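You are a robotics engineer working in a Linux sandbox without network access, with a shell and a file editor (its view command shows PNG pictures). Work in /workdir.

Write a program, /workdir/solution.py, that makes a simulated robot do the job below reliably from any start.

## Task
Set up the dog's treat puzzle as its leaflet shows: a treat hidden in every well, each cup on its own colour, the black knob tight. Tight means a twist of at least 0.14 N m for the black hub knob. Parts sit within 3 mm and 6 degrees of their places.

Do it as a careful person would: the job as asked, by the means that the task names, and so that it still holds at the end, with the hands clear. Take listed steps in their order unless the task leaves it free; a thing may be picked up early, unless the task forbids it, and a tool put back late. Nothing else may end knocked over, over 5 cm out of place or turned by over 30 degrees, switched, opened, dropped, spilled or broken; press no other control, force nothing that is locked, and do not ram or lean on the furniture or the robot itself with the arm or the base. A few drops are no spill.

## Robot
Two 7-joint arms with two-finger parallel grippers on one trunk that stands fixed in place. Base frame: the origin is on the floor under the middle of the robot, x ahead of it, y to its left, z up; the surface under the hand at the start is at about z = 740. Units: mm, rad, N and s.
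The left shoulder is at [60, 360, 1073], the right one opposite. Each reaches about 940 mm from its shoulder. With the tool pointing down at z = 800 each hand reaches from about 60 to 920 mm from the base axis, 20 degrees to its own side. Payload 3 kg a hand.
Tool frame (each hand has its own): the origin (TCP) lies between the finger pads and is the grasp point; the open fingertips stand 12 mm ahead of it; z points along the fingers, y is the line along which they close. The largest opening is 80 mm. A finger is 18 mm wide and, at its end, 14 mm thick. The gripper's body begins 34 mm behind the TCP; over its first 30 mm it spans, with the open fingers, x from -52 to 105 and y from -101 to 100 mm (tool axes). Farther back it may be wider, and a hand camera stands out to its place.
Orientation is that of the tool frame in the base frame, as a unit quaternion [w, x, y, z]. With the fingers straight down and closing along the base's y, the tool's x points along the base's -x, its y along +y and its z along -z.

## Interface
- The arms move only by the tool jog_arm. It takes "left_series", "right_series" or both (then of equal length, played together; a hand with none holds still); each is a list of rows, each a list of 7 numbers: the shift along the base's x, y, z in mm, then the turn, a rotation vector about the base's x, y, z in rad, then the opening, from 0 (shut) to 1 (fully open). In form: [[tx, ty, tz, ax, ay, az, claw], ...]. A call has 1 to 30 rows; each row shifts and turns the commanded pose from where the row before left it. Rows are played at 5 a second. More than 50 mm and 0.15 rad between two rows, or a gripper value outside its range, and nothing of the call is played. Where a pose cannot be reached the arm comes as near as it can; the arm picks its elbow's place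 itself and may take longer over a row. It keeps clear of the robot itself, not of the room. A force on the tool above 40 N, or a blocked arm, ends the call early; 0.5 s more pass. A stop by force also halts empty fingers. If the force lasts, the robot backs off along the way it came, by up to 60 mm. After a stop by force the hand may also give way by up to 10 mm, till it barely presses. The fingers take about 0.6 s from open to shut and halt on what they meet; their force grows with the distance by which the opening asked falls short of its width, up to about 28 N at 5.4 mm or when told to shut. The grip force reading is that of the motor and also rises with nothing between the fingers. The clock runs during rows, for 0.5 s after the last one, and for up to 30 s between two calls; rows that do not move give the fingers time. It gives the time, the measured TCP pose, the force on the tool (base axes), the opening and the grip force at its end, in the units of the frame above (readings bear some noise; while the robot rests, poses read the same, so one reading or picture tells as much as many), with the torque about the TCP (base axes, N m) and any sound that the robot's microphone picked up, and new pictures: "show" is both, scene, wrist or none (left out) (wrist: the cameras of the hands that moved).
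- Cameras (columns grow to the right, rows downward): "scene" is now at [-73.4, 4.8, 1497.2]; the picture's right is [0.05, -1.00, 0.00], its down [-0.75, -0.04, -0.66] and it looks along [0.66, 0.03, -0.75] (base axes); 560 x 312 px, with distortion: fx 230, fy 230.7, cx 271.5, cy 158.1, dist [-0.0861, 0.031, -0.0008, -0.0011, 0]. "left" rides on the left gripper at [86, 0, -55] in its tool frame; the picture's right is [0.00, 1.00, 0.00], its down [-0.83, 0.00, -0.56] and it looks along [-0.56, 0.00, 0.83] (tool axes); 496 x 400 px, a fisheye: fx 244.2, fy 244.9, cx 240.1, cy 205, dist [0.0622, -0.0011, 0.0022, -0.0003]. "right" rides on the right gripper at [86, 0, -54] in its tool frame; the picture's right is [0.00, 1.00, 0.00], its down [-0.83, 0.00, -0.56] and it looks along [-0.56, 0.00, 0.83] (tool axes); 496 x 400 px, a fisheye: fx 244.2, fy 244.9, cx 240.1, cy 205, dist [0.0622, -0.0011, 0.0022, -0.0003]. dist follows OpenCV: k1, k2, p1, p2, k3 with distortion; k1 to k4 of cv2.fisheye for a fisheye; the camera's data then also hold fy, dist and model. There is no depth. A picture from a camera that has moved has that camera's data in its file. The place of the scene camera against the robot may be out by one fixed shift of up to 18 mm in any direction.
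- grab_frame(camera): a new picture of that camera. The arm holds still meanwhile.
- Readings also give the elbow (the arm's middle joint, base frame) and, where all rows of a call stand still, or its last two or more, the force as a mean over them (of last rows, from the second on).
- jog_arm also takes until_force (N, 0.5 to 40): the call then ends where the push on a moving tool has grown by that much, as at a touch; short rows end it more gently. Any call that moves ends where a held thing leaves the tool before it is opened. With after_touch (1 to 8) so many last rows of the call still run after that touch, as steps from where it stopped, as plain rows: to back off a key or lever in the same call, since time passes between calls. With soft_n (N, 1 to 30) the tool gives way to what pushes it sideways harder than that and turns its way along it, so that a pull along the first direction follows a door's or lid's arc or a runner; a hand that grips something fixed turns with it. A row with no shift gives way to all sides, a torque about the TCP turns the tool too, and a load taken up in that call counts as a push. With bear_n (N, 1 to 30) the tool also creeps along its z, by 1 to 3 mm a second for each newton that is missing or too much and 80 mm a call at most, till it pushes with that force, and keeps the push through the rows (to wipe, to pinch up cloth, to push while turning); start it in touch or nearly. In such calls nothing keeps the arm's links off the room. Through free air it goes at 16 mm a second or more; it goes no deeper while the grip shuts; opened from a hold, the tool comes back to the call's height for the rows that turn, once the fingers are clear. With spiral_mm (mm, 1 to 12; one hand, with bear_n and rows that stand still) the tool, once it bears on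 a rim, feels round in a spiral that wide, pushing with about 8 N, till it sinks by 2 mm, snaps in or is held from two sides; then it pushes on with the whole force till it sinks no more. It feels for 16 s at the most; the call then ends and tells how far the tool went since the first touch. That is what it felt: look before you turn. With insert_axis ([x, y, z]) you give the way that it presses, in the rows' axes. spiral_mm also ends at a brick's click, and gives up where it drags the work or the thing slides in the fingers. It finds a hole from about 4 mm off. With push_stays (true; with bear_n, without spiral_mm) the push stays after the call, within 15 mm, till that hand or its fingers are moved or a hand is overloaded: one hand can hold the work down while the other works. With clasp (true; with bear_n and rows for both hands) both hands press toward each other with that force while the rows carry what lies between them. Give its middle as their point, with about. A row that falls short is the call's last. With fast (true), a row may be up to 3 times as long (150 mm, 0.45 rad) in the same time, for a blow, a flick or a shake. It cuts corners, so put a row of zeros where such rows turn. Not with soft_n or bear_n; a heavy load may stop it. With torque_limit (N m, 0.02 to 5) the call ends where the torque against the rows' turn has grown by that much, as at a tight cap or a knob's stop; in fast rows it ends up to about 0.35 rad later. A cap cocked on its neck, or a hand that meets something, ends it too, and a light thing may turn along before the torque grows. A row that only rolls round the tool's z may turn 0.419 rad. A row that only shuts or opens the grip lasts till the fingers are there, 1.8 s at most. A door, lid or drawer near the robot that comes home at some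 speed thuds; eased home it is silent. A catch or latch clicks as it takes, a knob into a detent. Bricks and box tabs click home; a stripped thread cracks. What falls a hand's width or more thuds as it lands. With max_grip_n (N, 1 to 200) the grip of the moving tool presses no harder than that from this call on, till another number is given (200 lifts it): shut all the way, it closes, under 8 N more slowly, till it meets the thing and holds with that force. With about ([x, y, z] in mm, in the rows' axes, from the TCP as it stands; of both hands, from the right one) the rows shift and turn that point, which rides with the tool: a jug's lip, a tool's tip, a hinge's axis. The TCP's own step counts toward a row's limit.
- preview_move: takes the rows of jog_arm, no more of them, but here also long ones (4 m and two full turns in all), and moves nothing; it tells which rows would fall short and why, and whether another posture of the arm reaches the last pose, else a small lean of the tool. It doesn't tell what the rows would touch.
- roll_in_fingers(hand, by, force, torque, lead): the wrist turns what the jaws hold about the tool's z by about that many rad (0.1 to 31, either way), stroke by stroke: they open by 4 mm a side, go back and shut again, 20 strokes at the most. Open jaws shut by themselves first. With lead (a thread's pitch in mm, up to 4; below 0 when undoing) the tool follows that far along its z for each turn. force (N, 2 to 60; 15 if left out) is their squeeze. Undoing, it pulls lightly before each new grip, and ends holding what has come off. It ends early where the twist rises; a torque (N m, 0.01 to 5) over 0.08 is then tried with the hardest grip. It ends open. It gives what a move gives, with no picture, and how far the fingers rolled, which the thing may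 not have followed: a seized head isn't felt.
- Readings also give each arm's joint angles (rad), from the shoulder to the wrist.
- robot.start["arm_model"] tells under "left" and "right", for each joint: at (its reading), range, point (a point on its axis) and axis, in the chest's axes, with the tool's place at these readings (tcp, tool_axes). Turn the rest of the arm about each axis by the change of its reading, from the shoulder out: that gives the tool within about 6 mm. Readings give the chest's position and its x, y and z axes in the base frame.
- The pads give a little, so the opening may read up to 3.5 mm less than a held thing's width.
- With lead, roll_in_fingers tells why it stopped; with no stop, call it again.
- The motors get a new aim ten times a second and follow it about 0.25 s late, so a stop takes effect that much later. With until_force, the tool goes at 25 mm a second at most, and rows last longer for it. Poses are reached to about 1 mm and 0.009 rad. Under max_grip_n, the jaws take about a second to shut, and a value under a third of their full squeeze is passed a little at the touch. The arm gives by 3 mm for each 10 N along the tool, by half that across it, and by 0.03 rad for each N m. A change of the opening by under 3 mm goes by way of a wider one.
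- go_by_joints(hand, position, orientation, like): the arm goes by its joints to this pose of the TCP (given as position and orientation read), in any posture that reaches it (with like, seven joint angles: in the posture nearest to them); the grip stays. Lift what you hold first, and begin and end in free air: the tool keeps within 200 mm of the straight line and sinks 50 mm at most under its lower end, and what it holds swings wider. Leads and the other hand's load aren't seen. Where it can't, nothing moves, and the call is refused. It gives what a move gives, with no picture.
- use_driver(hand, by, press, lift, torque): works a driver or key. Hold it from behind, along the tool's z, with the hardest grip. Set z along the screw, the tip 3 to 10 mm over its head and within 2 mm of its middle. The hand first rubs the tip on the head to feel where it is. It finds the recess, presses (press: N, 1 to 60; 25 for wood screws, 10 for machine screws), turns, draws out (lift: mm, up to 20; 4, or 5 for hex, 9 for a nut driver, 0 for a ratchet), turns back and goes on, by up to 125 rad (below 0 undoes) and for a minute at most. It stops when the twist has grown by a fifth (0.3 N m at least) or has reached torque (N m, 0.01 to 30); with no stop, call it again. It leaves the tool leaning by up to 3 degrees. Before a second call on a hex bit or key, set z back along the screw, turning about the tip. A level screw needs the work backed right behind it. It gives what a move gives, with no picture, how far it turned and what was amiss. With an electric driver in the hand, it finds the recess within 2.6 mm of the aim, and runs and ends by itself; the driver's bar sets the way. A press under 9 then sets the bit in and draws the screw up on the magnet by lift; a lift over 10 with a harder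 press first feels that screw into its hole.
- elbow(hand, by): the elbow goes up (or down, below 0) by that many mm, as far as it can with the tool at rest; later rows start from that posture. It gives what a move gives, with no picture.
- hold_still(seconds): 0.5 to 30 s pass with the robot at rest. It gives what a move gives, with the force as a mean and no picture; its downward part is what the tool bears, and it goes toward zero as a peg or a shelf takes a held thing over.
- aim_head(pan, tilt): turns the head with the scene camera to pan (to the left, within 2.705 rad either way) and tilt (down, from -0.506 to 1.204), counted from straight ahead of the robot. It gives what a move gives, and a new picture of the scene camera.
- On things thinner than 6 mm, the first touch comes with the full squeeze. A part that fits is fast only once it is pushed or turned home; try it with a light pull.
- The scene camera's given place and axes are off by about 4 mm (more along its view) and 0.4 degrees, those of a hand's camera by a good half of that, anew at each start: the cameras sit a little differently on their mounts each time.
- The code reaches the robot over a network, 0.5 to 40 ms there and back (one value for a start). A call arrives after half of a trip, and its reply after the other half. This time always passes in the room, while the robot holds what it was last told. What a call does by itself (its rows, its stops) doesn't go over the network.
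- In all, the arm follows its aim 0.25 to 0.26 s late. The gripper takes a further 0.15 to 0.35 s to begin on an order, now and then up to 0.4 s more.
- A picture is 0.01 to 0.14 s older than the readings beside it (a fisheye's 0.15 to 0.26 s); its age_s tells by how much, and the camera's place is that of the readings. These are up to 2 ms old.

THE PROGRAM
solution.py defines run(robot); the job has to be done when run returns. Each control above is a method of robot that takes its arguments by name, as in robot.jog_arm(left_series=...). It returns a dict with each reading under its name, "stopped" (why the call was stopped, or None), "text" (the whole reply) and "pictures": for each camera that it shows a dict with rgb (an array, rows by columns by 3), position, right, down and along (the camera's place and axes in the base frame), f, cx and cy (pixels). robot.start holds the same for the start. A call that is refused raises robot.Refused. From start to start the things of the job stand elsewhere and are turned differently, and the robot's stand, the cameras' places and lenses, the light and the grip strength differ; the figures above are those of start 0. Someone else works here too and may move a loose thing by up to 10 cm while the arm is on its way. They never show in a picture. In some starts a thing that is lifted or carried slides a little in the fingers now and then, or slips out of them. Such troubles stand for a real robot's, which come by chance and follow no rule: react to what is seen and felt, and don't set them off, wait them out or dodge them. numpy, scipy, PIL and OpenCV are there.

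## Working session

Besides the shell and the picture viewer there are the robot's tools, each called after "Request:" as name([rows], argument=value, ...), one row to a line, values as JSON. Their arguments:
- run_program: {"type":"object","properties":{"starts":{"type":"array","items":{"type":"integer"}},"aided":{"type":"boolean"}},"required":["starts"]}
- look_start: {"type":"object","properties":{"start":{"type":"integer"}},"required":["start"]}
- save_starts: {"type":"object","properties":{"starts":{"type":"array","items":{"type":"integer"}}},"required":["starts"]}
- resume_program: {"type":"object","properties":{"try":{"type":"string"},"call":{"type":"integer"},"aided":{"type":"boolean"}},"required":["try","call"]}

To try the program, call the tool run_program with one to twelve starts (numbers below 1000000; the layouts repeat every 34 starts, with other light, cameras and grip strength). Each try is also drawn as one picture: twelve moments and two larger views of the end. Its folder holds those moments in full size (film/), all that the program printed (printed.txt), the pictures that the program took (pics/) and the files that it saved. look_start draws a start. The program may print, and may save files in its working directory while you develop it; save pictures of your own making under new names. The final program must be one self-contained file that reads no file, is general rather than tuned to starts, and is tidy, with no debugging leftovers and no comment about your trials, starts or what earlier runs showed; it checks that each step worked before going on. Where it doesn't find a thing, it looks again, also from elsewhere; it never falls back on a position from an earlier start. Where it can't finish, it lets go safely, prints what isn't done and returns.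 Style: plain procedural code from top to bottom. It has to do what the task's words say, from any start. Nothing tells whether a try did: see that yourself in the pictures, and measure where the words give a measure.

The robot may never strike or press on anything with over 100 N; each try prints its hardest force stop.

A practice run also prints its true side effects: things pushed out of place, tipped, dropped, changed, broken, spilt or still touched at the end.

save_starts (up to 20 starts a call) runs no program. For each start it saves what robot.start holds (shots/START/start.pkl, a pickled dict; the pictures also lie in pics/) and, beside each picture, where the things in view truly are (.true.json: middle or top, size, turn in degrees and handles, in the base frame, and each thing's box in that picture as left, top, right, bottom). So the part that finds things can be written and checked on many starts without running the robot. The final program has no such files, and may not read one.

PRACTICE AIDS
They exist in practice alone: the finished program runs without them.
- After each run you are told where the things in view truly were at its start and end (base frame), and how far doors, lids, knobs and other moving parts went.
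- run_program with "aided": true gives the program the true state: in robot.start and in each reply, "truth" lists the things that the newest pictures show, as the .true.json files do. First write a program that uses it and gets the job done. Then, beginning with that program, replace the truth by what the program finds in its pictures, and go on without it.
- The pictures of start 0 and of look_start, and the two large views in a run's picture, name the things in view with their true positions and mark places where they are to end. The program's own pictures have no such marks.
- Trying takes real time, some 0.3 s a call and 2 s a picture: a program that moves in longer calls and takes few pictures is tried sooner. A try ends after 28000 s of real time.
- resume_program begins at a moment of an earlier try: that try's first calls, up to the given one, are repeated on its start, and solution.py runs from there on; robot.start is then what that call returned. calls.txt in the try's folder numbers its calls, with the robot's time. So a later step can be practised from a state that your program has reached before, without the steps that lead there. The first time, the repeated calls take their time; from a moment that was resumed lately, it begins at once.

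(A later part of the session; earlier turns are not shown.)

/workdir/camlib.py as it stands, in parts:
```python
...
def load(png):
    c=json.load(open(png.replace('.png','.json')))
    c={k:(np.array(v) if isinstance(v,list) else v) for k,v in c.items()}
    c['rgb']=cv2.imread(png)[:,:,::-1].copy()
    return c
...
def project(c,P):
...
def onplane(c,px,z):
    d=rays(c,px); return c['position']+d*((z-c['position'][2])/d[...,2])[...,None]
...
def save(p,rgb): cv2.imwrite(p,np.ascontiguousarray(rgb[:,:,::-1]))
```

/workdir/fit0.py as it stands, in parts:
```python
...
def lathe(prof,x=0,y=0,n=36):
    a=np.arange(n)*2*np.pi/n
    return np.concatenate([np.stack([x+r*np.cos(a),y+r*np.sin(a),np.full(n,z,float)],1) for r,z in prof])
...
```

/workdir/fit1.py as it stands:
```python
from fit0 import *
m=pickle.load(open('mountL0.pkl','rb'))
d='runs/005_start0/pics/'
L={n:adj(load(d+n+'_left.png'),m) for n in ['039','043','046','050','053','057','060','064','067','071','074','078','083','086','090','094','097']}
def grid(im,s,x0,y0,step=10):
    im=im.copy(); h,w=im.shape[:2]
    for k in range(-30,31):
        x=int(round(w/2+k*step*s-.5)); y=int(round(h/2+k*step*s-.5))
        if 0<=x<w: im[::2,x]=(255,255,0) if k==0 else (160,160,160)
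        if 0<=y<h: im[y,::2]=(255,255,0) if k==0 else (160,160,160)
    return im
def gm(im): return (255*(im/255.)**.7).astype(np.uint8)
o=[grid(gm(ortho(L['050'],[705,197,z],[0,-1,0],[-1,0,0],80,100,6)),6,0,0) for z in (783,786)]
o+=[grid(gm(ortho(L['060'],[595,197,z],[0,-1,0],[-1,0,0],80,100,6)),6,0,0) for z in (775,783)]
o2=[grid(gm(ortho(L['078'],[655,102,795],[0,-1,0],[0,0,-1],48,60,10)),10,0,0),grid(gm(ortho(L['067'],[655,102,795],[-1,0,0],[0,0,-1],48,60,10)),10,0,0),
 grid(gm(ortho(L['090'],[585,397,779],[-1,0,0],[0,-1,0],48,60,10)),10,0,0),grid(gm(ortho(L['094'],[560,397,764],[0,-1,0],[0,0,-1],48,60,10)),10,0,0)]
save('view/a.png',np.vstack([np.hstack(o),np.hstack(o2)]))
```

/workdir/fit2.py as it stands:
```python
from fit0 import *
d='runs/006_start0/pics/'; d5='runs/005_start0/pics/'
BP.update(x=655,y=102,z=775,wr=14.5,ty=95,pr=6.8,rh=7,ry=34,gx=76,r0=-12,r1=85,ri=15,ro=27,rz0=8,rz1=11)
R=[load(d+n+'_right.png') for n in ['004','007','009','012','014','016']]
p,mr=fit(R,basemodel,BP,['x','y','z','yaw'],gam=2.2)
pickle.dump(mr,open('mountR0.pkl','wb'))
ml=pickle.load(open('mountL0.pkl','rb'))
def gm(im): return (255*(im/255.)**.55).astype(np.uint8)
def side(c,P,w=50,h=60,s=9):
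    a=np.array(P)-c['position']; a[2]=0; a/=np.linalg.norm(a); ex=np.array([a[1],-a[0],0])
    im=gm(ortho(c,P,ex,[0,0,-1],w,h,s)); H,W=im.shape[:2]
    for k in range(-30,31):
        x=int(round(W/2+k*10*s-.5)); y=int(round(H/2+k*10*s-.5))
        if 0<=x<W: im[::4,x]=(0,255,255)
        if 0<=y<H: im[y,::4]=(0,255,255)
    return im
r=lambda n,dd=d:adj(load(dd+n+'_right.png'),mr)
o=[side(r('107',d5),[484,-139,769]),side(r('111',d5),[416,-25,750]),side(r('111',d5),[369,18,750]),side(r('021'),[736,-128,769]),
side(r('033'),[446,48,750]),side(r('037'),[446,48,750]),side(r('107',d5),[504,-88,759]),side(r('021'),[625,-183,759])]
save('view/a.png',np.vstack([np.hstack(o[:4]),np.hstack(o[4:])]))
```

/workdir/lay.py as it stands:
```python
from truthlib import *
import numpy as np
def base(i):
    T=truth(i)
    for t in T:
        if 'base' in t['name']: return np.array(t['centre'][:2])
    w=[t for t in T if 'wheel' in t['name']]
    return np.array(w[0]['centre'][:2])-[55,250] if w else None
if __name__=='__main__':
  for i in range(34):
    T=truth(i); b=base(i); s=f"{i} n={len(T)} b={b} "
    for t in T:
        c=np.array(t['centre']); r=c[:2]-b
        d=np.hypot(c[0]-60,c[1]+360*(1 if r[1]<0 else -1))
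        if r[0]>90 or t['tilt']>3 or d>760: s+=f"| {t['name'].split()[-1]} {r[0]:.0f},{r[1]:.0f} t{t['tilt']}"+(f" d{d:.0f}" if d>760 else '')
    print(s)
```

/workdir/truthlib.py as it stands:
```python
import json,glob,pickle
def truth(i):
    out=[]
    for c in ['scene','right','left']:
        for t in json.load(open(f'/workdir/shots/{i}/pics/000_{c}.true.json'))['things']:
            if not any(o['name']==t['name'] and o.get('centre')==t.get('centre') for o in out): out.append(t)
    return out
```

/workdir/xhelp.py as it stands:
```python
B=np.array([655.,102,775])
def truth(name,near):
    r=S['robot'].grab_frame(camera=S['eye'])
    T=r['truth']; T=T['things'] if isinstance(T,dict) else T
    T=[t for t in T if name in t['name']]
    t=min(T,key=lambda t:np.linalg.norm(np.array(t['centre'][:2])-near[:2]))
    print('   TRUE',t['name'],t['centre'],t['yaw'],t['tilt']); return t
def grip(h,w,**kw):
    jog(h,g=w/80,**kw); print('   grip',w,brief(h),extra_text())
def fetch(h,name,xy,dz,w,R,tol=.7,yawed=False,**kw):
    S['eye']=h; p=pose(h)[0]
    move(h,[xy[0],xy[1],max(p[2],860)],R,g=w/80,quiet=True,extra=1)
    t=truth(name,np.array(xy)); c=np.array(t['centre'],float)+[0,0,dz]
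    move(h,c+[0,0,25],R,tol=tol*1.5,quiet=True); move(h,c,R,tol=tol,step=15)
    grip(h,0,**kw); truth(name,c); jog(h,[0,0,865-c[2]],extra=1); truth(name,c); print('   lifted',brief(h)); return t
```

View /workdir/view/a.png

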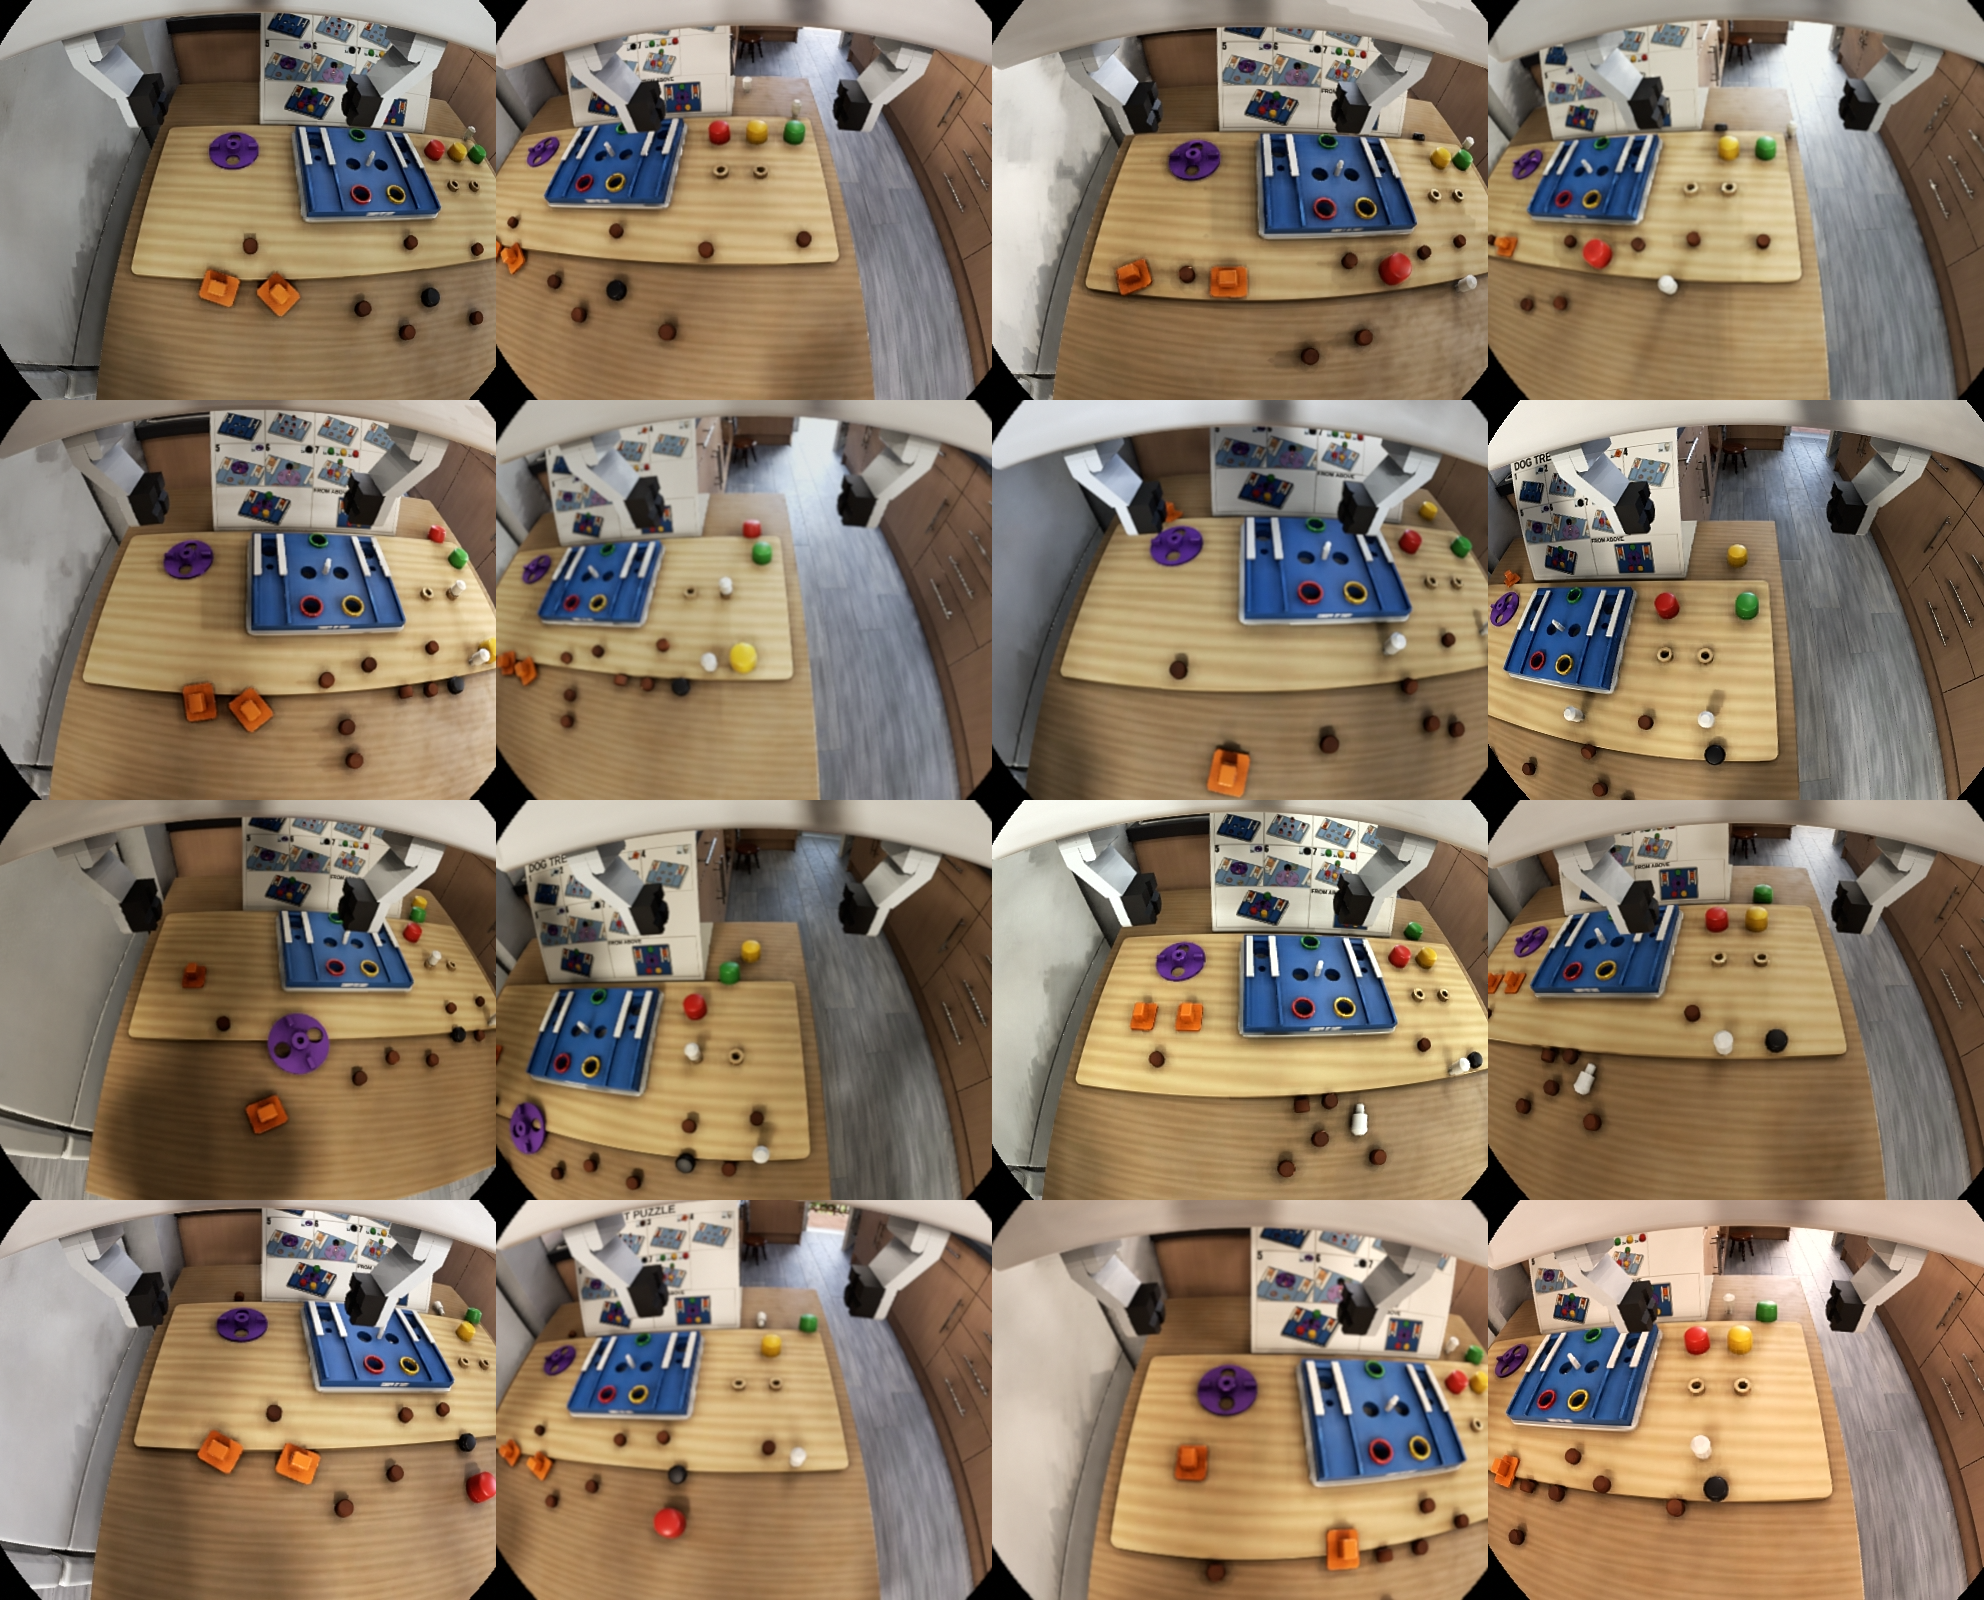

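```bash
cd /workdir; cat > col1.py <<'E'
from camlib import *
from truthlib import *
from lay import base
import matplotlib; matplotlib.use('Agg')
E
python3 col1.py 2>&1 | tail -1
cat > col1.py <<'E'
from camlib import *
from truthlib import *
from lay import base
from fit0 import lathe,box
from scipy.spatial.transform import Rotation as Rot
SH={'treat':lathe([(11,-8),(11,6),(9.7,8)]),'cup':lathe([(22,-17),(20,11),(13,16)]),'knob':lathe([(15,-8),(15,3),(12,8)]),'peg':lathe([(10.3,-8),(11.3,15),(6,22)]),'wheel':lathe([(14,-10),(14,10)]),'cover':lathe([(20,-15),(20,-9)])}
D={}
vv,uu=np.mgrid[:400,:496]
for i in list(range(34)):
    if i==15: continue
    T=truth(i); b=base(i)
    for h in ('left','right'):
        c=load(f'shots/{i}/pics/000_{h}.png'); im=cv2.GaussianBlur(c['rgb'].astype(np.float32),(0,0),.7)
        P=onplane(c,np.stack([uu,vv],-1),749)[...,:2]-b
        ok=(vv<262)&(np.hypot(uu-240,vv-205)<255)
        brd=ok&(P[...,0]>-190)&(P[...,0]<120)&(abs(P[...,1])<390)&~((abs(P[...,1])<160)&(P[...,0]>-115))
        tab=ok&(P[...,0]>-440)&(P[...,0]<-215)&(abs(P[...,1])<400)
        dk=ok&(abs(P[...,0]-10)<60)&(abs(P[...,1])<50)
        lg=np.log(im+6); ref=np.median(lg[brd],0); f=lg-ref
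        F=np.stack([f[...,0]-f[...,1],f[...,2]-f[...,1],f.max(2)],-1)
        D.setdefault('ref',[]).append(np.exp(ref)[None]-6)
        for n,m in(('board',brd),('table',tab),('deck',dk)): D.setdefault(n,[]).append(F[m][::20])
        for t in T:
            k=t['name'].split()[-1]
            if k not in SH or t['tilt']>20: continue
            px=project(c,SH[k]+t['centre']); m=np.zeros((400,496),np.uint8)
            if not(px[:,1].max()<268 and px.min()>0 and np.hypot(*(px-[240,205]).T).max()<250): continue
            cv2.fillConvexPoly(m,cv2.convexHull(px.round().astype(np.int32)),1); m=cv2.erode(m,np.ones((5,5),np.uint8))
            if m.any(): D.setdefault(t['name'].split()[0] if k=='cup' else k,[]).append(F[m>0])
np.set_printoptions(precision=2,suppress=True,linewidth=150)
im=np.zeros((900,1800,3),np.uint8)+128
col=dict(board=(230,200,140),table=(170,130,80),deck=(0,60,255),treat=(90,30,10),knob=(0,0,0),peg=(255,255,255),wheel=(140,0,200),cover=(255,120,0),red=(255,0,0),green=(0,200,0),yellow=(255,255,0))
for k,v in D.items():
    a=np.concatenate(v); print(k.ljust(7),len(v),*np.percentile(a,[2,15,50,85,98],axis=0).T)
    if k in col:
        for p in a[np.random.randint(len(a),size=2500)]:
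            cv2.circle(im,(int(300+p[0]*300),int(500-p[1]*300)),1,col[k],-1); cv2.circle(im,(int(1200+p[0]*300),int(200-p[2]*300)),1,col[k],-1)
save('view/a.png',im)
E
python3 col1.py
```

```text
ModuleNotFoundError: No module named 'matplotlib'
ref     66 [144.3  166.08 179.79 195.52 227.37] [116.17 134.42 148.68 165.54 189.94] [ 76.96  86.07 100.05 116.76 143.89]
board   66 [-0.09 -0.04 -0.    0.05  0.6 ] [-0.61 -0.05  0.    0.06  1.22] [-0.82 -0.2   0.02  0.18  0.35]
table   66 [-0.02  0.02  0.06  0.09  0.43] [-0.17 -0.03  0.01  0.05  0.14] [-0.88 -0.45 -0.22 -0.07  0.17]
deck    66 [-0.94 -0.8  -0.61 -0.33  0.42] [-0.    0.68  0.81  0.9   1.11] [-1.27 -0.19  0.24  0.46  0.6 ]
treat   289 [0.11 0.37 0.45 0.53 0.7 ] [-0.37 -0.22 -0.11 -0.04  0.04] [-1.93 -1.27 -0.92 -0.71 -0.44]
yellow  35 [-0.05 -0.01  0.07  0.2   0.28] [-1.56 -1.39 -1.01 -0.62 -0.2 ] [-0.68 -0.34  0.03  0.17  0.28]
green   33 [-1.1  -1.03 -0.92 -0.71 -0.36] [-1.06 -0.89 -0.58 -0.33  0.01] [-1.23 -0.82 -0.29 -0.02  0.15]
cover   81 [0.31 0.45 0.62 0.79 0.96] [-1.47 -1.21 -0.88 -0.63 -0.3 ] [-0.73 -0.34 -0.04  0.16  0.28]
wheel   52 [0.29 0.37 0.47 0.71 0.9 ] [1.05 1.21 1.35 1.68 1.91] [-1.19 -0.62 -0.18  0.12  0.3 ]
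red     45 [0.43 0.9  1.28 1.51 1.67] [-0.2  -0.06  0.11  0.23  0.33] [-0.85 -0.5  -0.11  0.04  0.16]
peg     82 [-0.19 -0.16 -0.13 -0.08 -0.01] [0.13 0.21 0.3  0.34 0.37] [-0.34  0.17  0.54  0.69  0.83]
knob    39 [-0.2  -0.15 -0.09  0.02  0.15] [-0.11  0.16  0.32  0.39  0.45] [-2.42 -1.89 -1.51 -1.14 -0.62]
```

View /workdir/view/a.png

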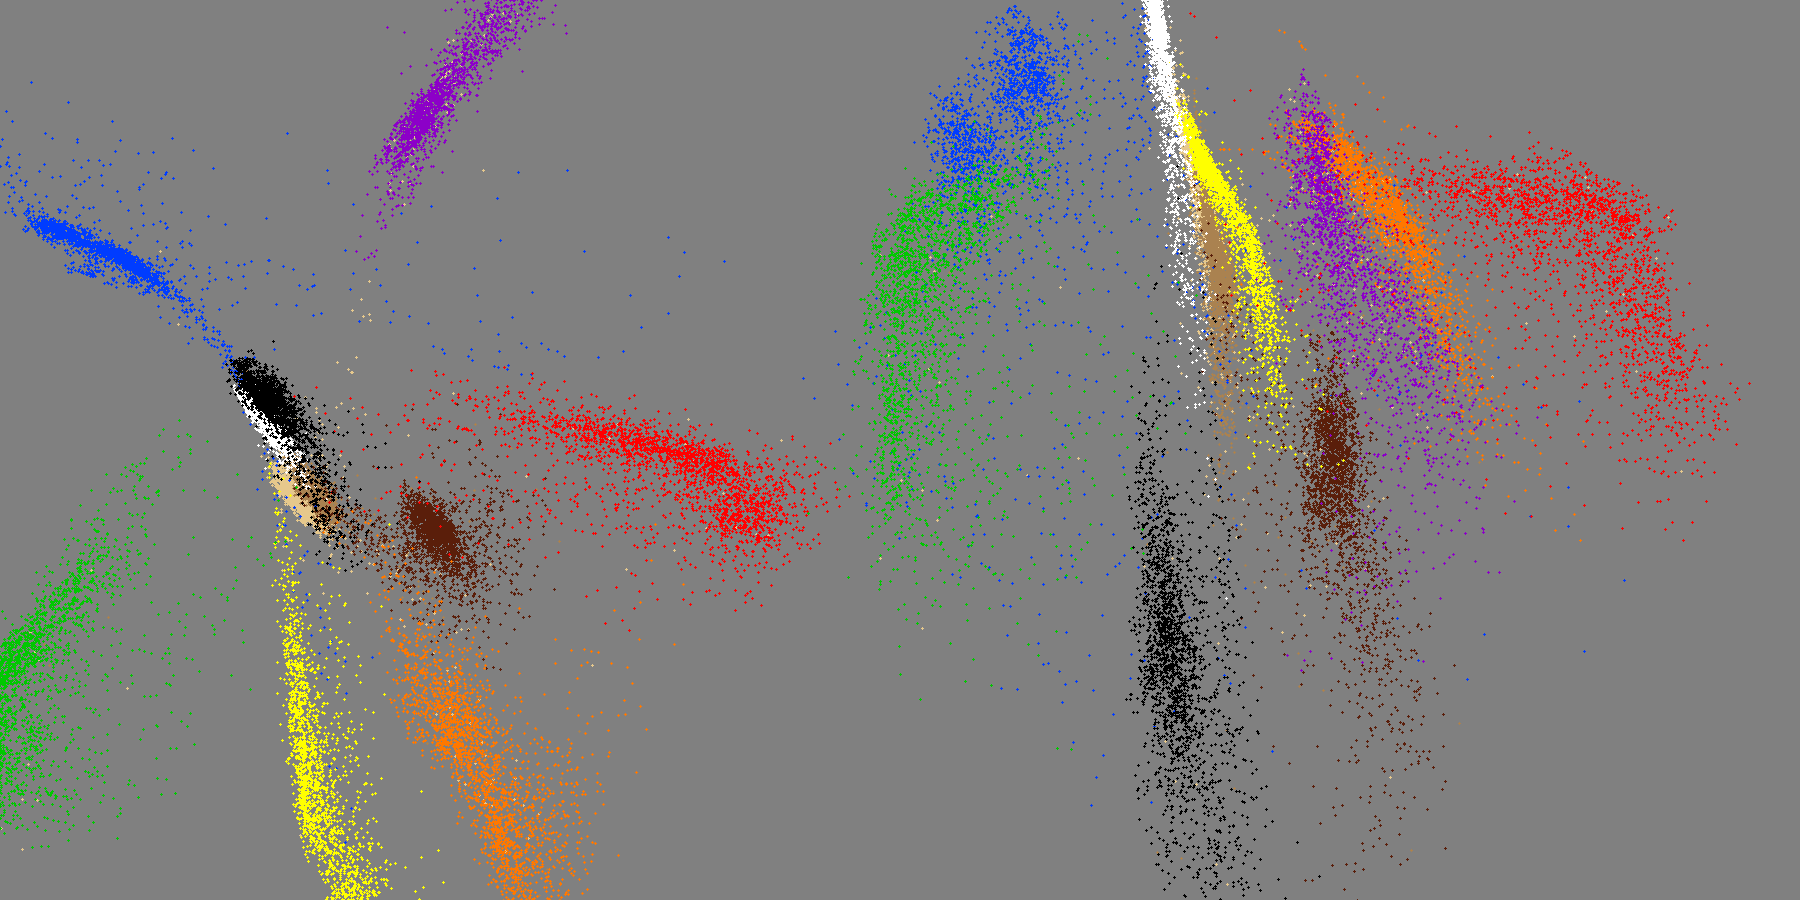

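```bash
mkdir -p /workdir/src /workdir/old; cd /workdir; mv x?.py xbase.py xhelp.py fit1.py fit2.py fit3.py mount*.pkl old/
cat > src/a_shapes.py <<'E'
"""Set up the dog's treat puzzle as its leaflet shows.

The program finds the puzzle's base, calibrates both hand cameras on it and surveys the table. It then
takes the leaflet's steps in order: treats, covers, pegs, wheel, knob, cups. Each part is measured by
fitting its outline to close pictures, gripped where the hand has room, set in by touch and looked at again.

Lengths are in mm, angles in rad. A pose is a pair (position, rotation matrix) in the robot's frame.
"""
import cv2
import numpy as np
from numpy.linalg import norm
from scipy.spatial.transform import Rotation

S = {}  # what is known: the robot, its last reading, the base's pose, the parts


# ---------------------------------------------------------------- poses

X, Y, Z = np.eye(3)
DOWN = np.diag([-1.0, 1.0, -1.0])
DEG = np.pi / 180


def turn(vector):
    return Rotation.from_rotvec(vector).as_matrix()


def turn_vector(R):
    return Rotation.from_matrix(R).as_rotvec()


def wrap(angle, period=2 * np.pi):
    return (angle + period / 2) % period - period / 2


def to_world(pose, points):
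    return np.asarray(points, float) @ pose[1].T + pose[0]


def to_local(pose, points):
    return (np.asarray(points, float) - pose[0]) @ pose[1]


def compose(outer, inner):
    return to_world(outer, inner[0]), outer[1] @ inner[1]


def inverse(pose):
    return -pose[0] @ pose[1], pose[1].T


def shifted(pose, shift):
    return pose[0] + shift, pose[1]


def lean_and_yaw(R):
    """Split a rotation into a turn about the vertical and the lean (a rotation vector) that follows it."""
    axis = np.cross(Z, R[:, 2])
    lean = (axis / norm(axis) if norm(axis) > 1e-9 else X) * np.arctan2(norm(axis), R[2, 2])
    flat = turn(-lean) @ R
    return lean, np.arctan2(flat[1, 0], flat[0, 0])


def tilt_of(pose):
    return np.arccos(np.clip(pose[1][2, 2], -1, 1))


# ---------------------------------------------------------------- shapes
# A shape is a list of convex pieces; a piece is its corner points and whether it is round.

def lathe(profile, x=0.0, y=0.0):
    a = np.arange(32) * np.pi / 16
    return np.concatenate([np.c_[x + r * np.cos(a), y + r * np.sin(a), np.full(32, z)] for r, z in profile]), True


def block(xs, ys, zs):
    return np.array([[x, y, z] for x in xs for y in ys for z in zs], float), False


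def plate(x, y, cut, zs):
    corners = [(sx * a, sy * b) for sx in (1, -1) for sy in (1, -1) for a, b in ((x, y - cut), (x - cut, y))]
    return np.array([[a, b, z] for a, b in corners for z in zs], float), False


# The parts, each about its middle and standing as it is to end.
CUP = [lathe([(22, -17), (22, -8), (20, 11.6), (13.5, 16.6)])]
SHAPE = {
    'treat': [lathe([(10, -8), (11, -6.5), (11, 5.2), (9.7, 7.6)])],
    'cover': [plate(25, 21, 3, (-15, -9)), block((-12, 12), (-9, 9), (-9, 15))],
    'peg': [lathe([(5.8, -22), (5.8, -8)]), lathe([(10.3, -8), (11.3, 14.7), (6, 22)])],
    'wheel': [lathe([(49, -10), (49, -4)]), lathe([(13.7, -4), (13.7, 10)]),
              block((-4, 4), (29, 46), (-4, 7)), block((-4, 4), (-46, -29), (-4, 7))],
    'knob': [lathe([(15, -8.5), (15, 3), (12, 8)])],
    'green': CUP, 'yellow': CUP, 'red': CUP}
HEIGHT = dict(treat=16, cover=30, peg=44, wheel=20, knob=17, green=34, yellow=34, red=34)
WIDTH = dict(treat=22, cover=18, peg=23, wheel=28, knob=30, green=43, yellow=43, red=43)  # where it is gripped

# The base, from the middle of its deck; x points to the green ring.
BOARD_Z, TABLE_Z, TRACK_Y = -26, -35, 95
RING_AT = dict(green=(75.5, 0), yellow=(-70, -34), red=(-70, 34))
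OPEN_WELLS = [(50, TRACK_Y), (50, -TRACK_Y), (0, 29), (0, -29)]
PEG_HOLES = [(12, TRACK_Y), (12, -TRACK_Y)]
RINGS = [lathe([(17.5, 0), (17.5, 7)], *at) for at in RING_AT.values()]
RAILS = [block((-12, 85), (y + 15 * s, y + 27 * s), (8, 11)) for y in (TRACK_Y, -TRACK_Y) for s in (1, -1)]
WALLS = [block((-100, 85), (y + 22 * s, y + 27 * s), (0, 8)) for y in (TRACK_Y, -TRACK_Y) for s in (1, -1)]
STOPS = [block((75, 85), (y - 22, y + 22), (0, 8)) for y in (TRACK_Y, -TRACK_Y)]
POST = lathe([(5, 0), (5, 21), (4, 33)])
BODY = block((-103, 103), (-128, 128), (BOARD_Z, 0))
BASE = [BODY, POST] + RINGS + RAILS + WALLS + STOPS

# What stands round the base, from where the base is first seen.
TABLE = block((-455, 270), (-440, 440), (-100, TABLE_Z))
BOARD = block((-200, 140), (-405, 405), (TABLE_Z, BOARD_Z))
HOLDERS = [lathe([(11, BOARD_Z), (11, BOARD_Z + 14)], -30, y) for y in (-215, -285)]
SIDE_WALL = block((-500, 500), (460, 600), (-100, 600))
LEAFLET = block((0, 315), (-208, 208), (-250, 0))
LEAFLET_POSE = np.array([148.0, 0, TABLE_Z]), turn(-54 * DEG * Y)

# The robot.
HANDS = ('left', 'right')
SIDE = dict(left=1, right=-1)
CAMERA = np.array([86.0, 0, -55])


def distance(points, piece):
    """Signed distance from points to the box or cylinder round a piece."""
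    low, high = piece[0].min(0), piece[0].max(0)
    offset, half = np.abs(points - (low + high) / 2), (high - low) / 2
    out = offset - half
    if piece[1]:
        out = np.stack([np.hypot(offset[..., 0], offset[..., 1]) - half[0], out[..., 2]], -1)
    return norm(np.maximum(out, 0), axis=-1) + np.minimum(out.max(-1), 0)


def grid(xs, ys, zs):
    return np.stack(np.meshgrid(xs, ys, zs), -1).reshape(-1, 3)


def finger_points(opening):
    rows = ((12, 14), (6, 14), (0, 15), (-8, 17), (-16, 22), (-25, 26), (-34, 28))
    one = np.concatenate([grid(np.linspace(-9, 9, 4), opening / 2 + np.linspace(0, t, 4), [z]) for z, t in rows])
    return np.concatenate([one, one * [1, -1, 1]])


def hand_points(opening):
    """Points on the fingers, the gripper's body, its camera and the wrist, in the tool frame."""
    body = grid(np.linspace(-52, 40, 8), np.linspace(-101, 101, 17), [-34, -64, -100])
    body = body[(body[:, 2] == -34) | (body[:, 0] == -52) | (body[:, 0] == 40) | (np.abs(body[:, 1]) == 101)]
    camera = CAMERA + grid([-12, 0, 12], [-14, 0, 14], [-12, 0, 12]) @ turn(-34 * DEG * Y).T
    wrist = lathe([(55, -140), (60, -200)])[0][::3]
    return np.concatenate([finger_points(opening), body, camera, wrist])


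def obstacles(without=None):
    """Everything that the hand must keep off, as (pose, piece)."""
    found = [(S['bench'], piece) for piece in [TABLE, BOARD, SIDE_WALL] + HOLDERS]
    found += [(compose(S['bench'], LEAFLET_POSE), LEAFLET)] + [(S['base'], piece) for piece in BASE]
    return found + [(part['pose'], piece) for part in S['parts'] if part is not without
                    for piece in SHAPE[part['kind']]]


def gaps(points, solids):
    """The gap from a cloud of points to each solid (for solids far away, a lower bound)."""
    middle = (points.min(0) + points.max(0)) / 2
    radius = norm(points - middle, axis=1).max()
    found = []
    for pose, piece in solids:
        bound = distance(to_local(pose, middle), piece) - radius
        found.append(bound if bound > 25 else distance(to_local(pose, points), piece).min())
    return np.array(found)


def floor_at(point):
    """The height of the deck, the board or the table under a point."""
    for pose, piece in ((S['base'], BODY), (S['bench'], BOARD)):
        low, high = piece[0].min(0), piece[0].max(0)
        at = to_local(pose, point)
        if np.all(at[:2] > low[:2]) and np.all(at[:2] < high[:2]):
            return pose[0][2] + high[2]
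    return S['bench'][0][2] + TABLE_Z
E
cat > src/b_motion.py <<'E'


# ---------------------------------------------------------------- moving the arms

def tool(hand):
    w, x, y, z = S['reading'][hand + '_orientation']
    return np.array(S['reading'][hand + '_position'], float), Rotation.from_quat([x, y, z, w]).as_matrix()


def shoulder(hand):
    return np.array([60.0, 360 * SIDE[hand], 1073])


def bearing(hand, point):
    away = point - shoulder(hand)
    return np.arctan2(away[1], away[0])


def middle_yaw(hand, point):
    """The tool's yaw with the last joint in the middle of its range."""
    return bearing(hand, point) - SIDE[hand] * 45 * DEG


def wrist_turn(hand, pose):
    return wrap(lean_and_yaw(pose[1] @ DOWN)[1] - middle_yaw(hand, pose[0]))


def spare_reach(hand, pose):
    """How much farther the arm could stretch at this pose."""
    along = pose[1][:, 2]
    away = pose[0] - 207 * along - shoulder(hand)
    return 718 - np.hypot(norm(away - (away @ along) * along) - 88, away @ along)


def in_reach(hand, pose):
    return spare_reach(hand, pose) > 4 and abs(wrist_turn(hand, pose)) < 142 * DEG


def between(hand, start, end, step, turn_step=0.14):
    """Poses from start (left out) to end; the wrist turns the way that stays inside its range."""
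    leans = [lean_and_yaw(pose[1] @ DOWN)[0] for pose in (start, end)]
    yaws = [middle_yaw(hand, pose[0]) + wrist_turn(hand, pose) for pose in (start, end)]
    angle = np.hypot(norm(leans[1] - leans[0]), yaws[1] - yaws[0]) + 0.3 * norm(leans[1] - leans[0])
    count = int(np.ceil(max(norm(end[0] - start[0]) / step, angle / turn_step, 1)))
    return [(start[0] + (end[0] - start[0]) * t,
             turn(leans[0] + (leans[1] - leans[0]) * t) @ turn(Z * (yaws[0] + (yaws[1] - yaws[0]) * t)) @ DOWN)
            for t in np.arange(1, count + 1) / count]


def path_through(hand, poses, step, turn_step=0.14):
    path = [tool(hand)]
    for pose in poses:
        path += between(hand, path[-1], pose, step, turn_step)
    return path


def rows_of(hand, path):
    return [[float(v) for v in (*(b[0] - a[0]), *turn_vector(b[1] @ a[1].T), S['opening'][hand] / 80)]
            for a, b in zip(path, path[1:])]


def play(hand, path, rest=0, **options):
    """Play a path, then some rows at rest. Returns whether it ran to its end."""
    rows = rows_of(hand, path + path[-1:] * rest)
    for first in range(0, len(rows), 30):
        S['reading'] = S['robot'].jog_arm(**{hand + '_series': rows[first:first + 30]}, **options)
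        if S['reading']['stopped']:
            return False
    return True


def move(hand, pose, step=40, **options):
    return play(hand, path_through(hand, [pose], step), **options)


def nudge(hand, shift, step=40, **options):
    return move(hand, shifted(tool(hand), shift), step, **options)


def set_opening(hand, opening):
    """Open or shut the fingers; returns their width."""
    S['opening'][hand] = opening
    play(hand, [tool(hand)], rest=1)
    return S['reading'][hand + '_grip_width']


def can_follow(hand, poses):
    """Whether the arm can go through these poses from where it is."""
    rows = rows_of(hand, path_through(hand, poses, 250, 0.7))
    try:
        return 'fall short' not in S['robot'].preview_move(**{hand + '_series': rows})['text']
    except S['robot'].Refused:
        return False


def moving_points(hand):
    """The hand and what it holds, in the tool frame."""
    points = [hand_points(max(S['opening'][hand], S['reading'][hand + '_grip_width']))]
    if S['held'][hand]:
        kind, hold = S['held'][hand]
        points += [to_world(hold, piece[0]) for piece in SHAPE[kind]]
    return np.concatenate(points)


def raised(pose, points, over_deck):
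    """The pose, lifted if need be till all the points are that high over the deck."""
    return shifted(pose, Z * max(0, S['base'][0][2] + over_deck - to_world(pose, points)[:, 2].min()))


def route(hand, end):
    """Poses that lead up, across above all the parts, round the leaflet if need be, and down."""
    start, points = tool(hand), moving_points(hand)
    leaflet = [(compose(S['bench'], LEAFLET_POSE), LEAFLET)]
    for limit in (np.inf, 100, 40, -20):
        corners = [shifted(pose, -X * max(0, pose[0][0] - S['bench'][0][0] - limit)) for pose in (start, end)]
        across = corners[:1] + between(hand, *corners, 60, 0.4)
        across = [raised(pose, points, 47) for pose in across]
        if all(gaps(to_world(pose, points), leaflet)[0] > 15 for pose in across[1:-1]):
            break
    poses = [raised(start, points, 47)] + across + [raised(end, points, 47), end]
    return [b for a, b in zip([start] + poses, poses) if norm(b[0] - a[0]) + 100 * norm(b[1] - a[1]) > 0.01]


def travel(hand, end, opening=None):
    """Go to a pose through free air, with the other arm out of the way. Returns whether the tool got there."""
    other = HANDS[hand == 'left']
    if S['working'] == other:
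        park(other)
    S['working'] = hand
    if opening is not None:
        S['opening'][hand] = opening
    play(hand, path_through(hand, route(hand, end), 31 if S['held'][hand] else 48), rest=1)
    return norm(tool(hand)[0] - end[0]) < 8 and norm(turn_vector(tool(hand)[1] @ end[1].T)) < 0.08


def park(hand):
    travel(hand, (np.array([300.0, 330 * SIDE[hand], 1020]), DOWN))
    S['working'] = None
E
cat > src/c_camera.py <<'E'


# ---------------------------------------------------------------- cameras

def project(picture, points):
    """The pixels at which a hand camera sees points."""
    q = to_local(picture['pose'], points)
    r = np.hypot(q[..., 0], q[..., 1]) + 1e-9
    angle = np.arctan2(r, q[..., 2])
    scale = angle * np.polyval([*picture['dist'][::-1], 1], angle ** 2) / r
    return q[..., :2] * scale[..., None] * [picture['f'], picture['fy']] + [picture['cx'], picture['cy']]


def rays(picture, pixels):
    """The directions in which a hand camera sees pixels."""
    q = (np.asarray(pixels, float) - [picture['cx'], picture['cy']]) / [picture['f'], picture['fy']]
    r = angle = norm(q, axis=-1, keepdims=True) + 1e-9
    for _ in range(6):
        angle = r / np.polyval([*picture['dist'][::-1], 1], angle ** 2)
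    return np.concatenate([q / r * np.sin(angle), np.cos(angle)], -1) @ picture['pose'][1].T


def given_pose(picture):
    u, _, vt = np.linalg.svd(np.array([picture['right'], picture['down'], picture['along']], float).T)
    return np.array(picture['position'], float), u @ vt


def look(hand):
    """Take a picture with a hand's camera."""
    picture = dict(S['robot'].grab_frame(camera=hand)['pictures'][hand])
    picture.update(hand=hand, tool=tool(hand), opening=S['reading'][hand + '_grip_width'])
    picture['pose'] = compose(given_pose(picture), S['mount'][hand])
    return picture


def view_pose(hand, target, span, wrist, lean, aim):
    """The tool pose that shows a target from span away, in the direction aim of the tool frame."""
    outward = turn(Z * bearing(hand, target)) @ X
    R = turn(np.cross(outward, Z) * lean) @ turn(Z * (middle_yaw(hand, target) + wrist)) @ DOWN
    return target - R @ (CAMERA + span * np.array(aim) / norm(aim)), R


def look_at(hand, target, earlier=(), span=170):
    """Take a picture of a point from above, from another side than in the earlier pictures."""
    here, solids, points = tool(hand), obstacles(), hand_points(60)
    options = []
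    for lean in (0, 0.35, 0.7):
        for wrist in np.arange(-135, 136, 22.5) * DEG:
            for aim in ((-0.7, 0, 1), (-0.15, 0, 1), (-0.45, 0.55, 1), (-0.45, -0.55, 1)):
                for farther in (0, 60, 130):
                    pose = view_pose(hand, target, span + farther, wrist, lean, aim)
                    sight = (to_world(pose, CAMERA) - target) / (span + farther)
                    alike = max([sight @ (p['pose'][0] - target) / norm(p['pose'][0] - target) for p in earlier] + [0])
                    cost = (abs(wrist - wrist_turn(hand, here)) + 2 * lean + farther / 25
                            + 12 * max(0, np.arccos(sight[2]) - 0.65) + 12 * max(0, 0.7 - np.arccos(min(alike, 1))))
                    if spare_reach(hand, pose) > 12 and in_reach(hand, pose):
                        options.append((cost, pose))
    for _, pose in sorted(options, key=lambda option: option[0])[:150]:
        sight_line = np.linspace(to_world(pose, CAMERA), target, 14)[:-3]
        if gaps(to_world(pose, points), solids).min() > 22 and gaps(sight_line, solids).min() > 12:
            if can_follow(hand, route(hand, pose)):
                travel(hand, pose, 60)
                return look(hand)
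    return None


def base_from_above(picture):
    """The rough pose of the base: the blue patch of its size on a map of the deck's plane."""
    cell, corner = 3, np.array([250, -600, 775])
    cells = corner + cell * np.stack([*np.mgrid[:270, :400], np.zeros((270, 400))], -1)
    if picture['model'] == 'fisheye':
        pixels = project(picture, cells)
    else:
        lens = np.array([[picture['f'], 0, picture['cx']], [0, picture['fy'], picture['cy']], [0, 0, 1]])
        q = to_local(given_pose(picture), cells).reshape(-1, 3)
        pixels = cv2.projectPoints(q, np.zeros(3), np.zeros(3), lens, np.array(picture['dist']))[0].reshape(270, 400, 2)
    rgb = cv2.remap(picture['rgb'], pixels.astype(np.float32), None, cv2.INTER_LINEAR).astype(float) + 8
    blue = (rgb[..., 2] > 1.6 * rgb[..., 0]) & (rgb[..., 1] > rgb[..., 0]) & (rgb[..., 2] > 1.15 * rgb[..., 1])
    blue = cv2.morphologyEx(blue.astype(np.uint8), cv2.MORPH_OPEN, np.ones((2, 2)))
    blue = cv2.morphologyEx(blue, cv2.MORPH_CLOSE, np.ones((7, 7)))
    for outline in cv2.findContours(blue, cv2.RETR_EXTERNAL, cv2.CHAIN_APPROX_SIMPLE)[0]:
        middle, sides, angle = cv2.minAreaRect(outline[:, 0, ::-1].astype(np.float32) * cell)
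        if abs(min(sides) - 205) < 30 and abs(max(sides) - 252) < 30:
            return corner + [*middle, 0], turn(Z * wrap(angle * DEG, np.pi / 2))
    return None
E
cat > devlib.py <<'E'
import numpy as np, cv2, json, pickle, glob, sys
def source(extra=()):
    return ''.join(open(f).read() for f in sorted(glob.glob('/workdir/src/[a-y]_*.py'))+list(extra))
def loadsol():
    import types
    m=types.ModuleType('sol'); open('/tmp/sol_dev.py','w').write(source()); exec(compile(source(),'/tmp/sol_dev.py','exec'),m.__dict__); return m
if __name__=='__main__':
    open('/workdir/solution.py','w').write(source(sys.argv[1:]))
E
cat > t1.py <<'E'
from devlib import *; from lay import base
s=loadsol()
for i in range(36):
    st=pickle.load(open(f'shots/{i}/start.pkl','rb')); out=[]
    for c in ('scene','left','right'):
        p=dict(st['pictures'][c]); p['pose']=s.given_pose(p); b=s.base_from_above(p)
        out.append('-' if b is None else f"{np.round(b[0][:2]-base(i))} {np.degrees(s.lean_and_yaw(b[1])[1]):.1f}")
    print(i,base(i),out,st['left_position'],st['right_position'])
E
python3 t1.py
```

```text
0 [655. 102.] ['[3. 0.] 0.0', '[0. 2.] 0.0', '[4. 3.] 0.0'] [552.7, 351.7, 1053.5] [556.7, -156.2, 1038.9]
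1 [655.   2.] ['[4. 7.] 0.0', '[-2.  2.] 0.0', '[ 1. -0.] 0.0'] [567.4, 205.7, 1093.7] [526.2, -242.6, 1078.0]
2 [705.  52.] ['[13.  4.] 0.0', '[-5.  5.] 0.0', '[-0. -7.] 0.0'] [537.1, 202.1, 1028.5] [504.2, -264.5, 1058.2]
3 [755.  52.] ['[0. 5.] 0.0', '[-6.  2.] 0.0', '[-6.  5.] 0.0'] [485.7, 213.2, 1097.8] [465.0, -250.9, 1075.4]
4 [655.   2.] ['[8. 6.] 0.8', '[4. 4.] 0.0', '[ 0. -4.] 0.0'] [653.0, 174.7, 1063.2] [497.5, -247.7, 1084.6]
5 [655.  52.] ['[-2. -1.] 0.0', '[0. 0.] 0.0', '[ 2. -6.] 0.0'] [510.2, 141.3, 996.2] [549.7, -321.9, 1062.6]
6 [755.   2.] ['[10.  6.] 0.0', '[-1. -4.] 0.0', '[-1. -6.] 0.0'] [676.3, 168.7, 1067.2] [625.0, -314.0, 1072.9]
7 [655. -48.] ['[10.  4.] 0.0', '[-3.  0.] 0.0', '[-2.  0.] 0.0'] [479.9, 70.3, 997.6] [569.5, -395.1, 1087.0]
8 [705.  52.] ['[6. 8.] 0.0', '[-5.  6.] 0.0', '[-1. -0.] -1.4'] [466.9, 261.7, 1046.2] [487.1, -202.6, 1077.3]
9 [755. 152.] ['[11. 13.] 0.0', '[0. 2.] 0.0', '[-4. -4.] 0.0'] [578.5, 271.1, 1042.2] [544.9, -181.9, 1083.8]
10 [655. 152.] ['[-8.  1.] 0.0', '[-4.  7.] 0.0', '[ 2. -4.] 0.0'] [473.4, 231.0, 1101.9] [570.6, -155.7, 1003.9]
11 [705.   2.] ['[13. 16.] 0.0', '[2. 6.] 0.0', '[-5.  1.] 0.0'] [594.6, 274.2, 1094.7] [483.1, -221.7, 995.4]
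12 [705.   2.] ['[ 1. -2.] 0.0', '[4. 2.] 0.0', '[4. 1.] 0.0'] [663.1, 188.0, 1037.8] [601.7, -248.8, 1059.6]
13 [705.   2.] ['[7. 6.] 0.0', '[2. 4.] 0.0', '[-2. -2.] 0.0'] [556.8, 184.3, 999.3] [594.5, -340.0, 1063.8]
14 [705.  52.] ['[-8.  2.] 0.0', '[-4.  0.] 0.0', '[ 4. -1.] 0.0'] [474.1, 275.2, 1002.1] [487.1, -190.8, 1075.3]
15 [447. -37.] ['[277. 150.] 0.0', '[252. 144.] 0.0', '[257. 133.] 0.0'] [435.4, 284.0, 1052.6] [619.2, -212.0, 1090.7]
16 [655.  52.] ['[9. 6.] 0.0', '[-2.  0.] 0.0', '[4. 2.] 0.0'] [526.3, 223.4, 1051.1] [623.2, -257.3, 1004.4]
17 [655.   2.] ['[24.  4.] 0.0', '[-2.  6.] 0.0', '[-4. -0.] 0.0'] [533.5, 220.6, 1001.2] [477.3, -189.2, 1082.1]
18 [655.  52.] ['[-2. 11.] 0.0', '[ 2. -6.] 0.0', '[ 3. -1.] 0.0'] [581.2, 330.0, 1016.6] [604.8, -244.1, 1020.7]
19 [755.  52.] ['[-2.  5.] 0.0', '[-2.  6.] 0.0', '[2. 0.] 0.0'] [500.5, 176.3, 1095.5] [545.0, -247.5, 1026.4]
20 [655.  52.] ['[11. -4.] -1.0', '[ 3. -1.] 0.0', '[ 0. -6.] 0.0'] [582.9, 177.8, 999.6] [536.3, -284.8, 1060.9]
21 [755. 102.] ['[17.  0.] 0.0', '[-6.  3.] 0.0', '[-4.  0.] 0.0'] [459.9, 374.8, 1029.8] [482.6, -50.2, 1037.8]
22 [655. -48.] ['[2. 6.] 0.0', '[-3.  3.] 0.0', '[-8.  0.] 0.0'] [479.9, 72.3, 1043.6] [434.8, -304.6, 998.5]
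23 [655. -48.] ['[19. 10.] 0.0', '[-0.  4.] 0.0', '[ 1. -2.] -0.8'] [538.5, 173.5, 1069.7] [489.1, -243.4, 1096.8]
24 [655.   2.] ['[10.  7.] 0.0', '[-2.  1.] 0.0', '[ 3. -0.] 0.0'] [523.1, 213.6, 1066.5] [585.1, -336.6, 1007.7]
25 [705. -48.] ['[16.  9.] 0.0', '[1. 4.] 0.0', '[-4. -4.] 0.0'] [611.3, 198.5, 1072.1] [481.2, -326.5, 999.3]
26 [705. 152.] ['[18.  6.] 0.0', '[-5.  2.] 0.0', '[-0. -2.] 0.0'] [479.1, 308.3, 1005.7] [567.3, -116.8, 1098.4]
27 [705. 102.] ['[-0.  4.] 0.0', '[-0.  2.] 0.0', '[-2.  0.] 0.0'] [613.8, 316.2, 1018.3] [545.2, -183.7, 997.2]
28 [755. 102.] ['[10. 12.] 0.0', '[-4.  3.] 0.0', '[-6. -4.] 0.0'] [522.0, 338.2, 1065.7] [563.7, -199.8, 1006.2]
29 [705. 152.] ['[12.  2.] 0.0', '[-2.  4.] 0.0', '[2. 4.] 0.0'] [491.6, 268.9, 1045.2] [479.8, -72.2, 1031.6]
30 [705.   2.] ['[12. 10.] 0.0', '[7. 1.] 0.0', '[-10.  -2.] 0.0'] [638.2, 228.2, 1050.2] [455.2, -311.6, 1035.7]
31 [655.  52.] ['[3. 0.] 0.0', '[0. 2.] 0.0', '[ 4. -6.] 0.0'] [580.4, 205.9, 1005.3] [550.1, -266.2, 1093.7]
32 [705.   2.] ['[ 8. -5.] 0.0', '[1. 2.] 0.0', '[4. 6.] 0.0'] [580.5, 223.5, 1080.5] [569.4, -177.2, 1030.0]
33 [705. -48.] ['[1. 6.] 0.0', '[-2.  3.] 0.0', '[-5. -2.] 0.0'] [505.1, 160.3, 1041.0] [486.1, -316.3, 1029.1]
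34 [655. 102.] ['[  1. -10.] -1.2', '[-4.  4.] 0.0', '[-3.  1.] 0.0'] [465.2, 288.5, 1079.9] [489.0, -159.3, 1064.4]
35 [655.   2.] ['[10.  6.] 0.0', '[-2.  6.] 0.0', '[ 6. -0.] 0.0'] [612.3, 305.9, 1026.4] [632.9, -284.6, 1068.9]
```

```bash
cd /workdir; sed -i 's/^def base(i):/def base(i):\n    if i%34==15: return np.array([705.,102.])/' lay.py
cat > t2.py <<'E'
from devlib import *; from lay import base
import camlib as cl
s=loadsol(); tiles=[]
for i in (7,22,33,9,21,4):
    b=np.r_[base(i),775]; row=[]
    for h in ('left','right'):
        p=cl.load(f'shots/{i}/pics/000_{h}.png'); p['pose']=s.given_pose(p); im=cv2.resize(p['rgb'],None,fx=1.0,fy=1.0)
        def line(pts,col):
            P=np.concatenate([np.linspace(a,c,40) for a,c in zip(pts,pts[1:])])
            for q in s.project(p,P+b): cv2.circle(im,tuple(int(v) for v in q.round()),0,col,-1)
        line(np.array([(-200,-405,-26),(140,-405,-26),(140,405,-26),(-200,405,-26),(-200,-405,-26)]),(255,0,255))
        line(np.array([(-455,-440,-35),(270,-440,-35),(270,440,-35),(-455,440,-35)]),(0,255,255))
        line(s.to_world(s.LEAFLET_POSE,[(315,208,0),(0,208,0),(0,-208,0),(315,-208,0)]),(255,0,0))
        for y,c in((460,(0,255,0)),(560,(255,255,0))): line(np.array([(-400,y,-775),(300,y,-775),(300,y,0)]),c)
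        row.append(im[::-1,::-1])
    tiles.append(np.hstack(row))
cl.save('view/a.png',np.hstack([np.vstack(tiles[:3]),np.vstack(tiles[3:])]))
E
python3 t2.py
```

```text
(no output)
```

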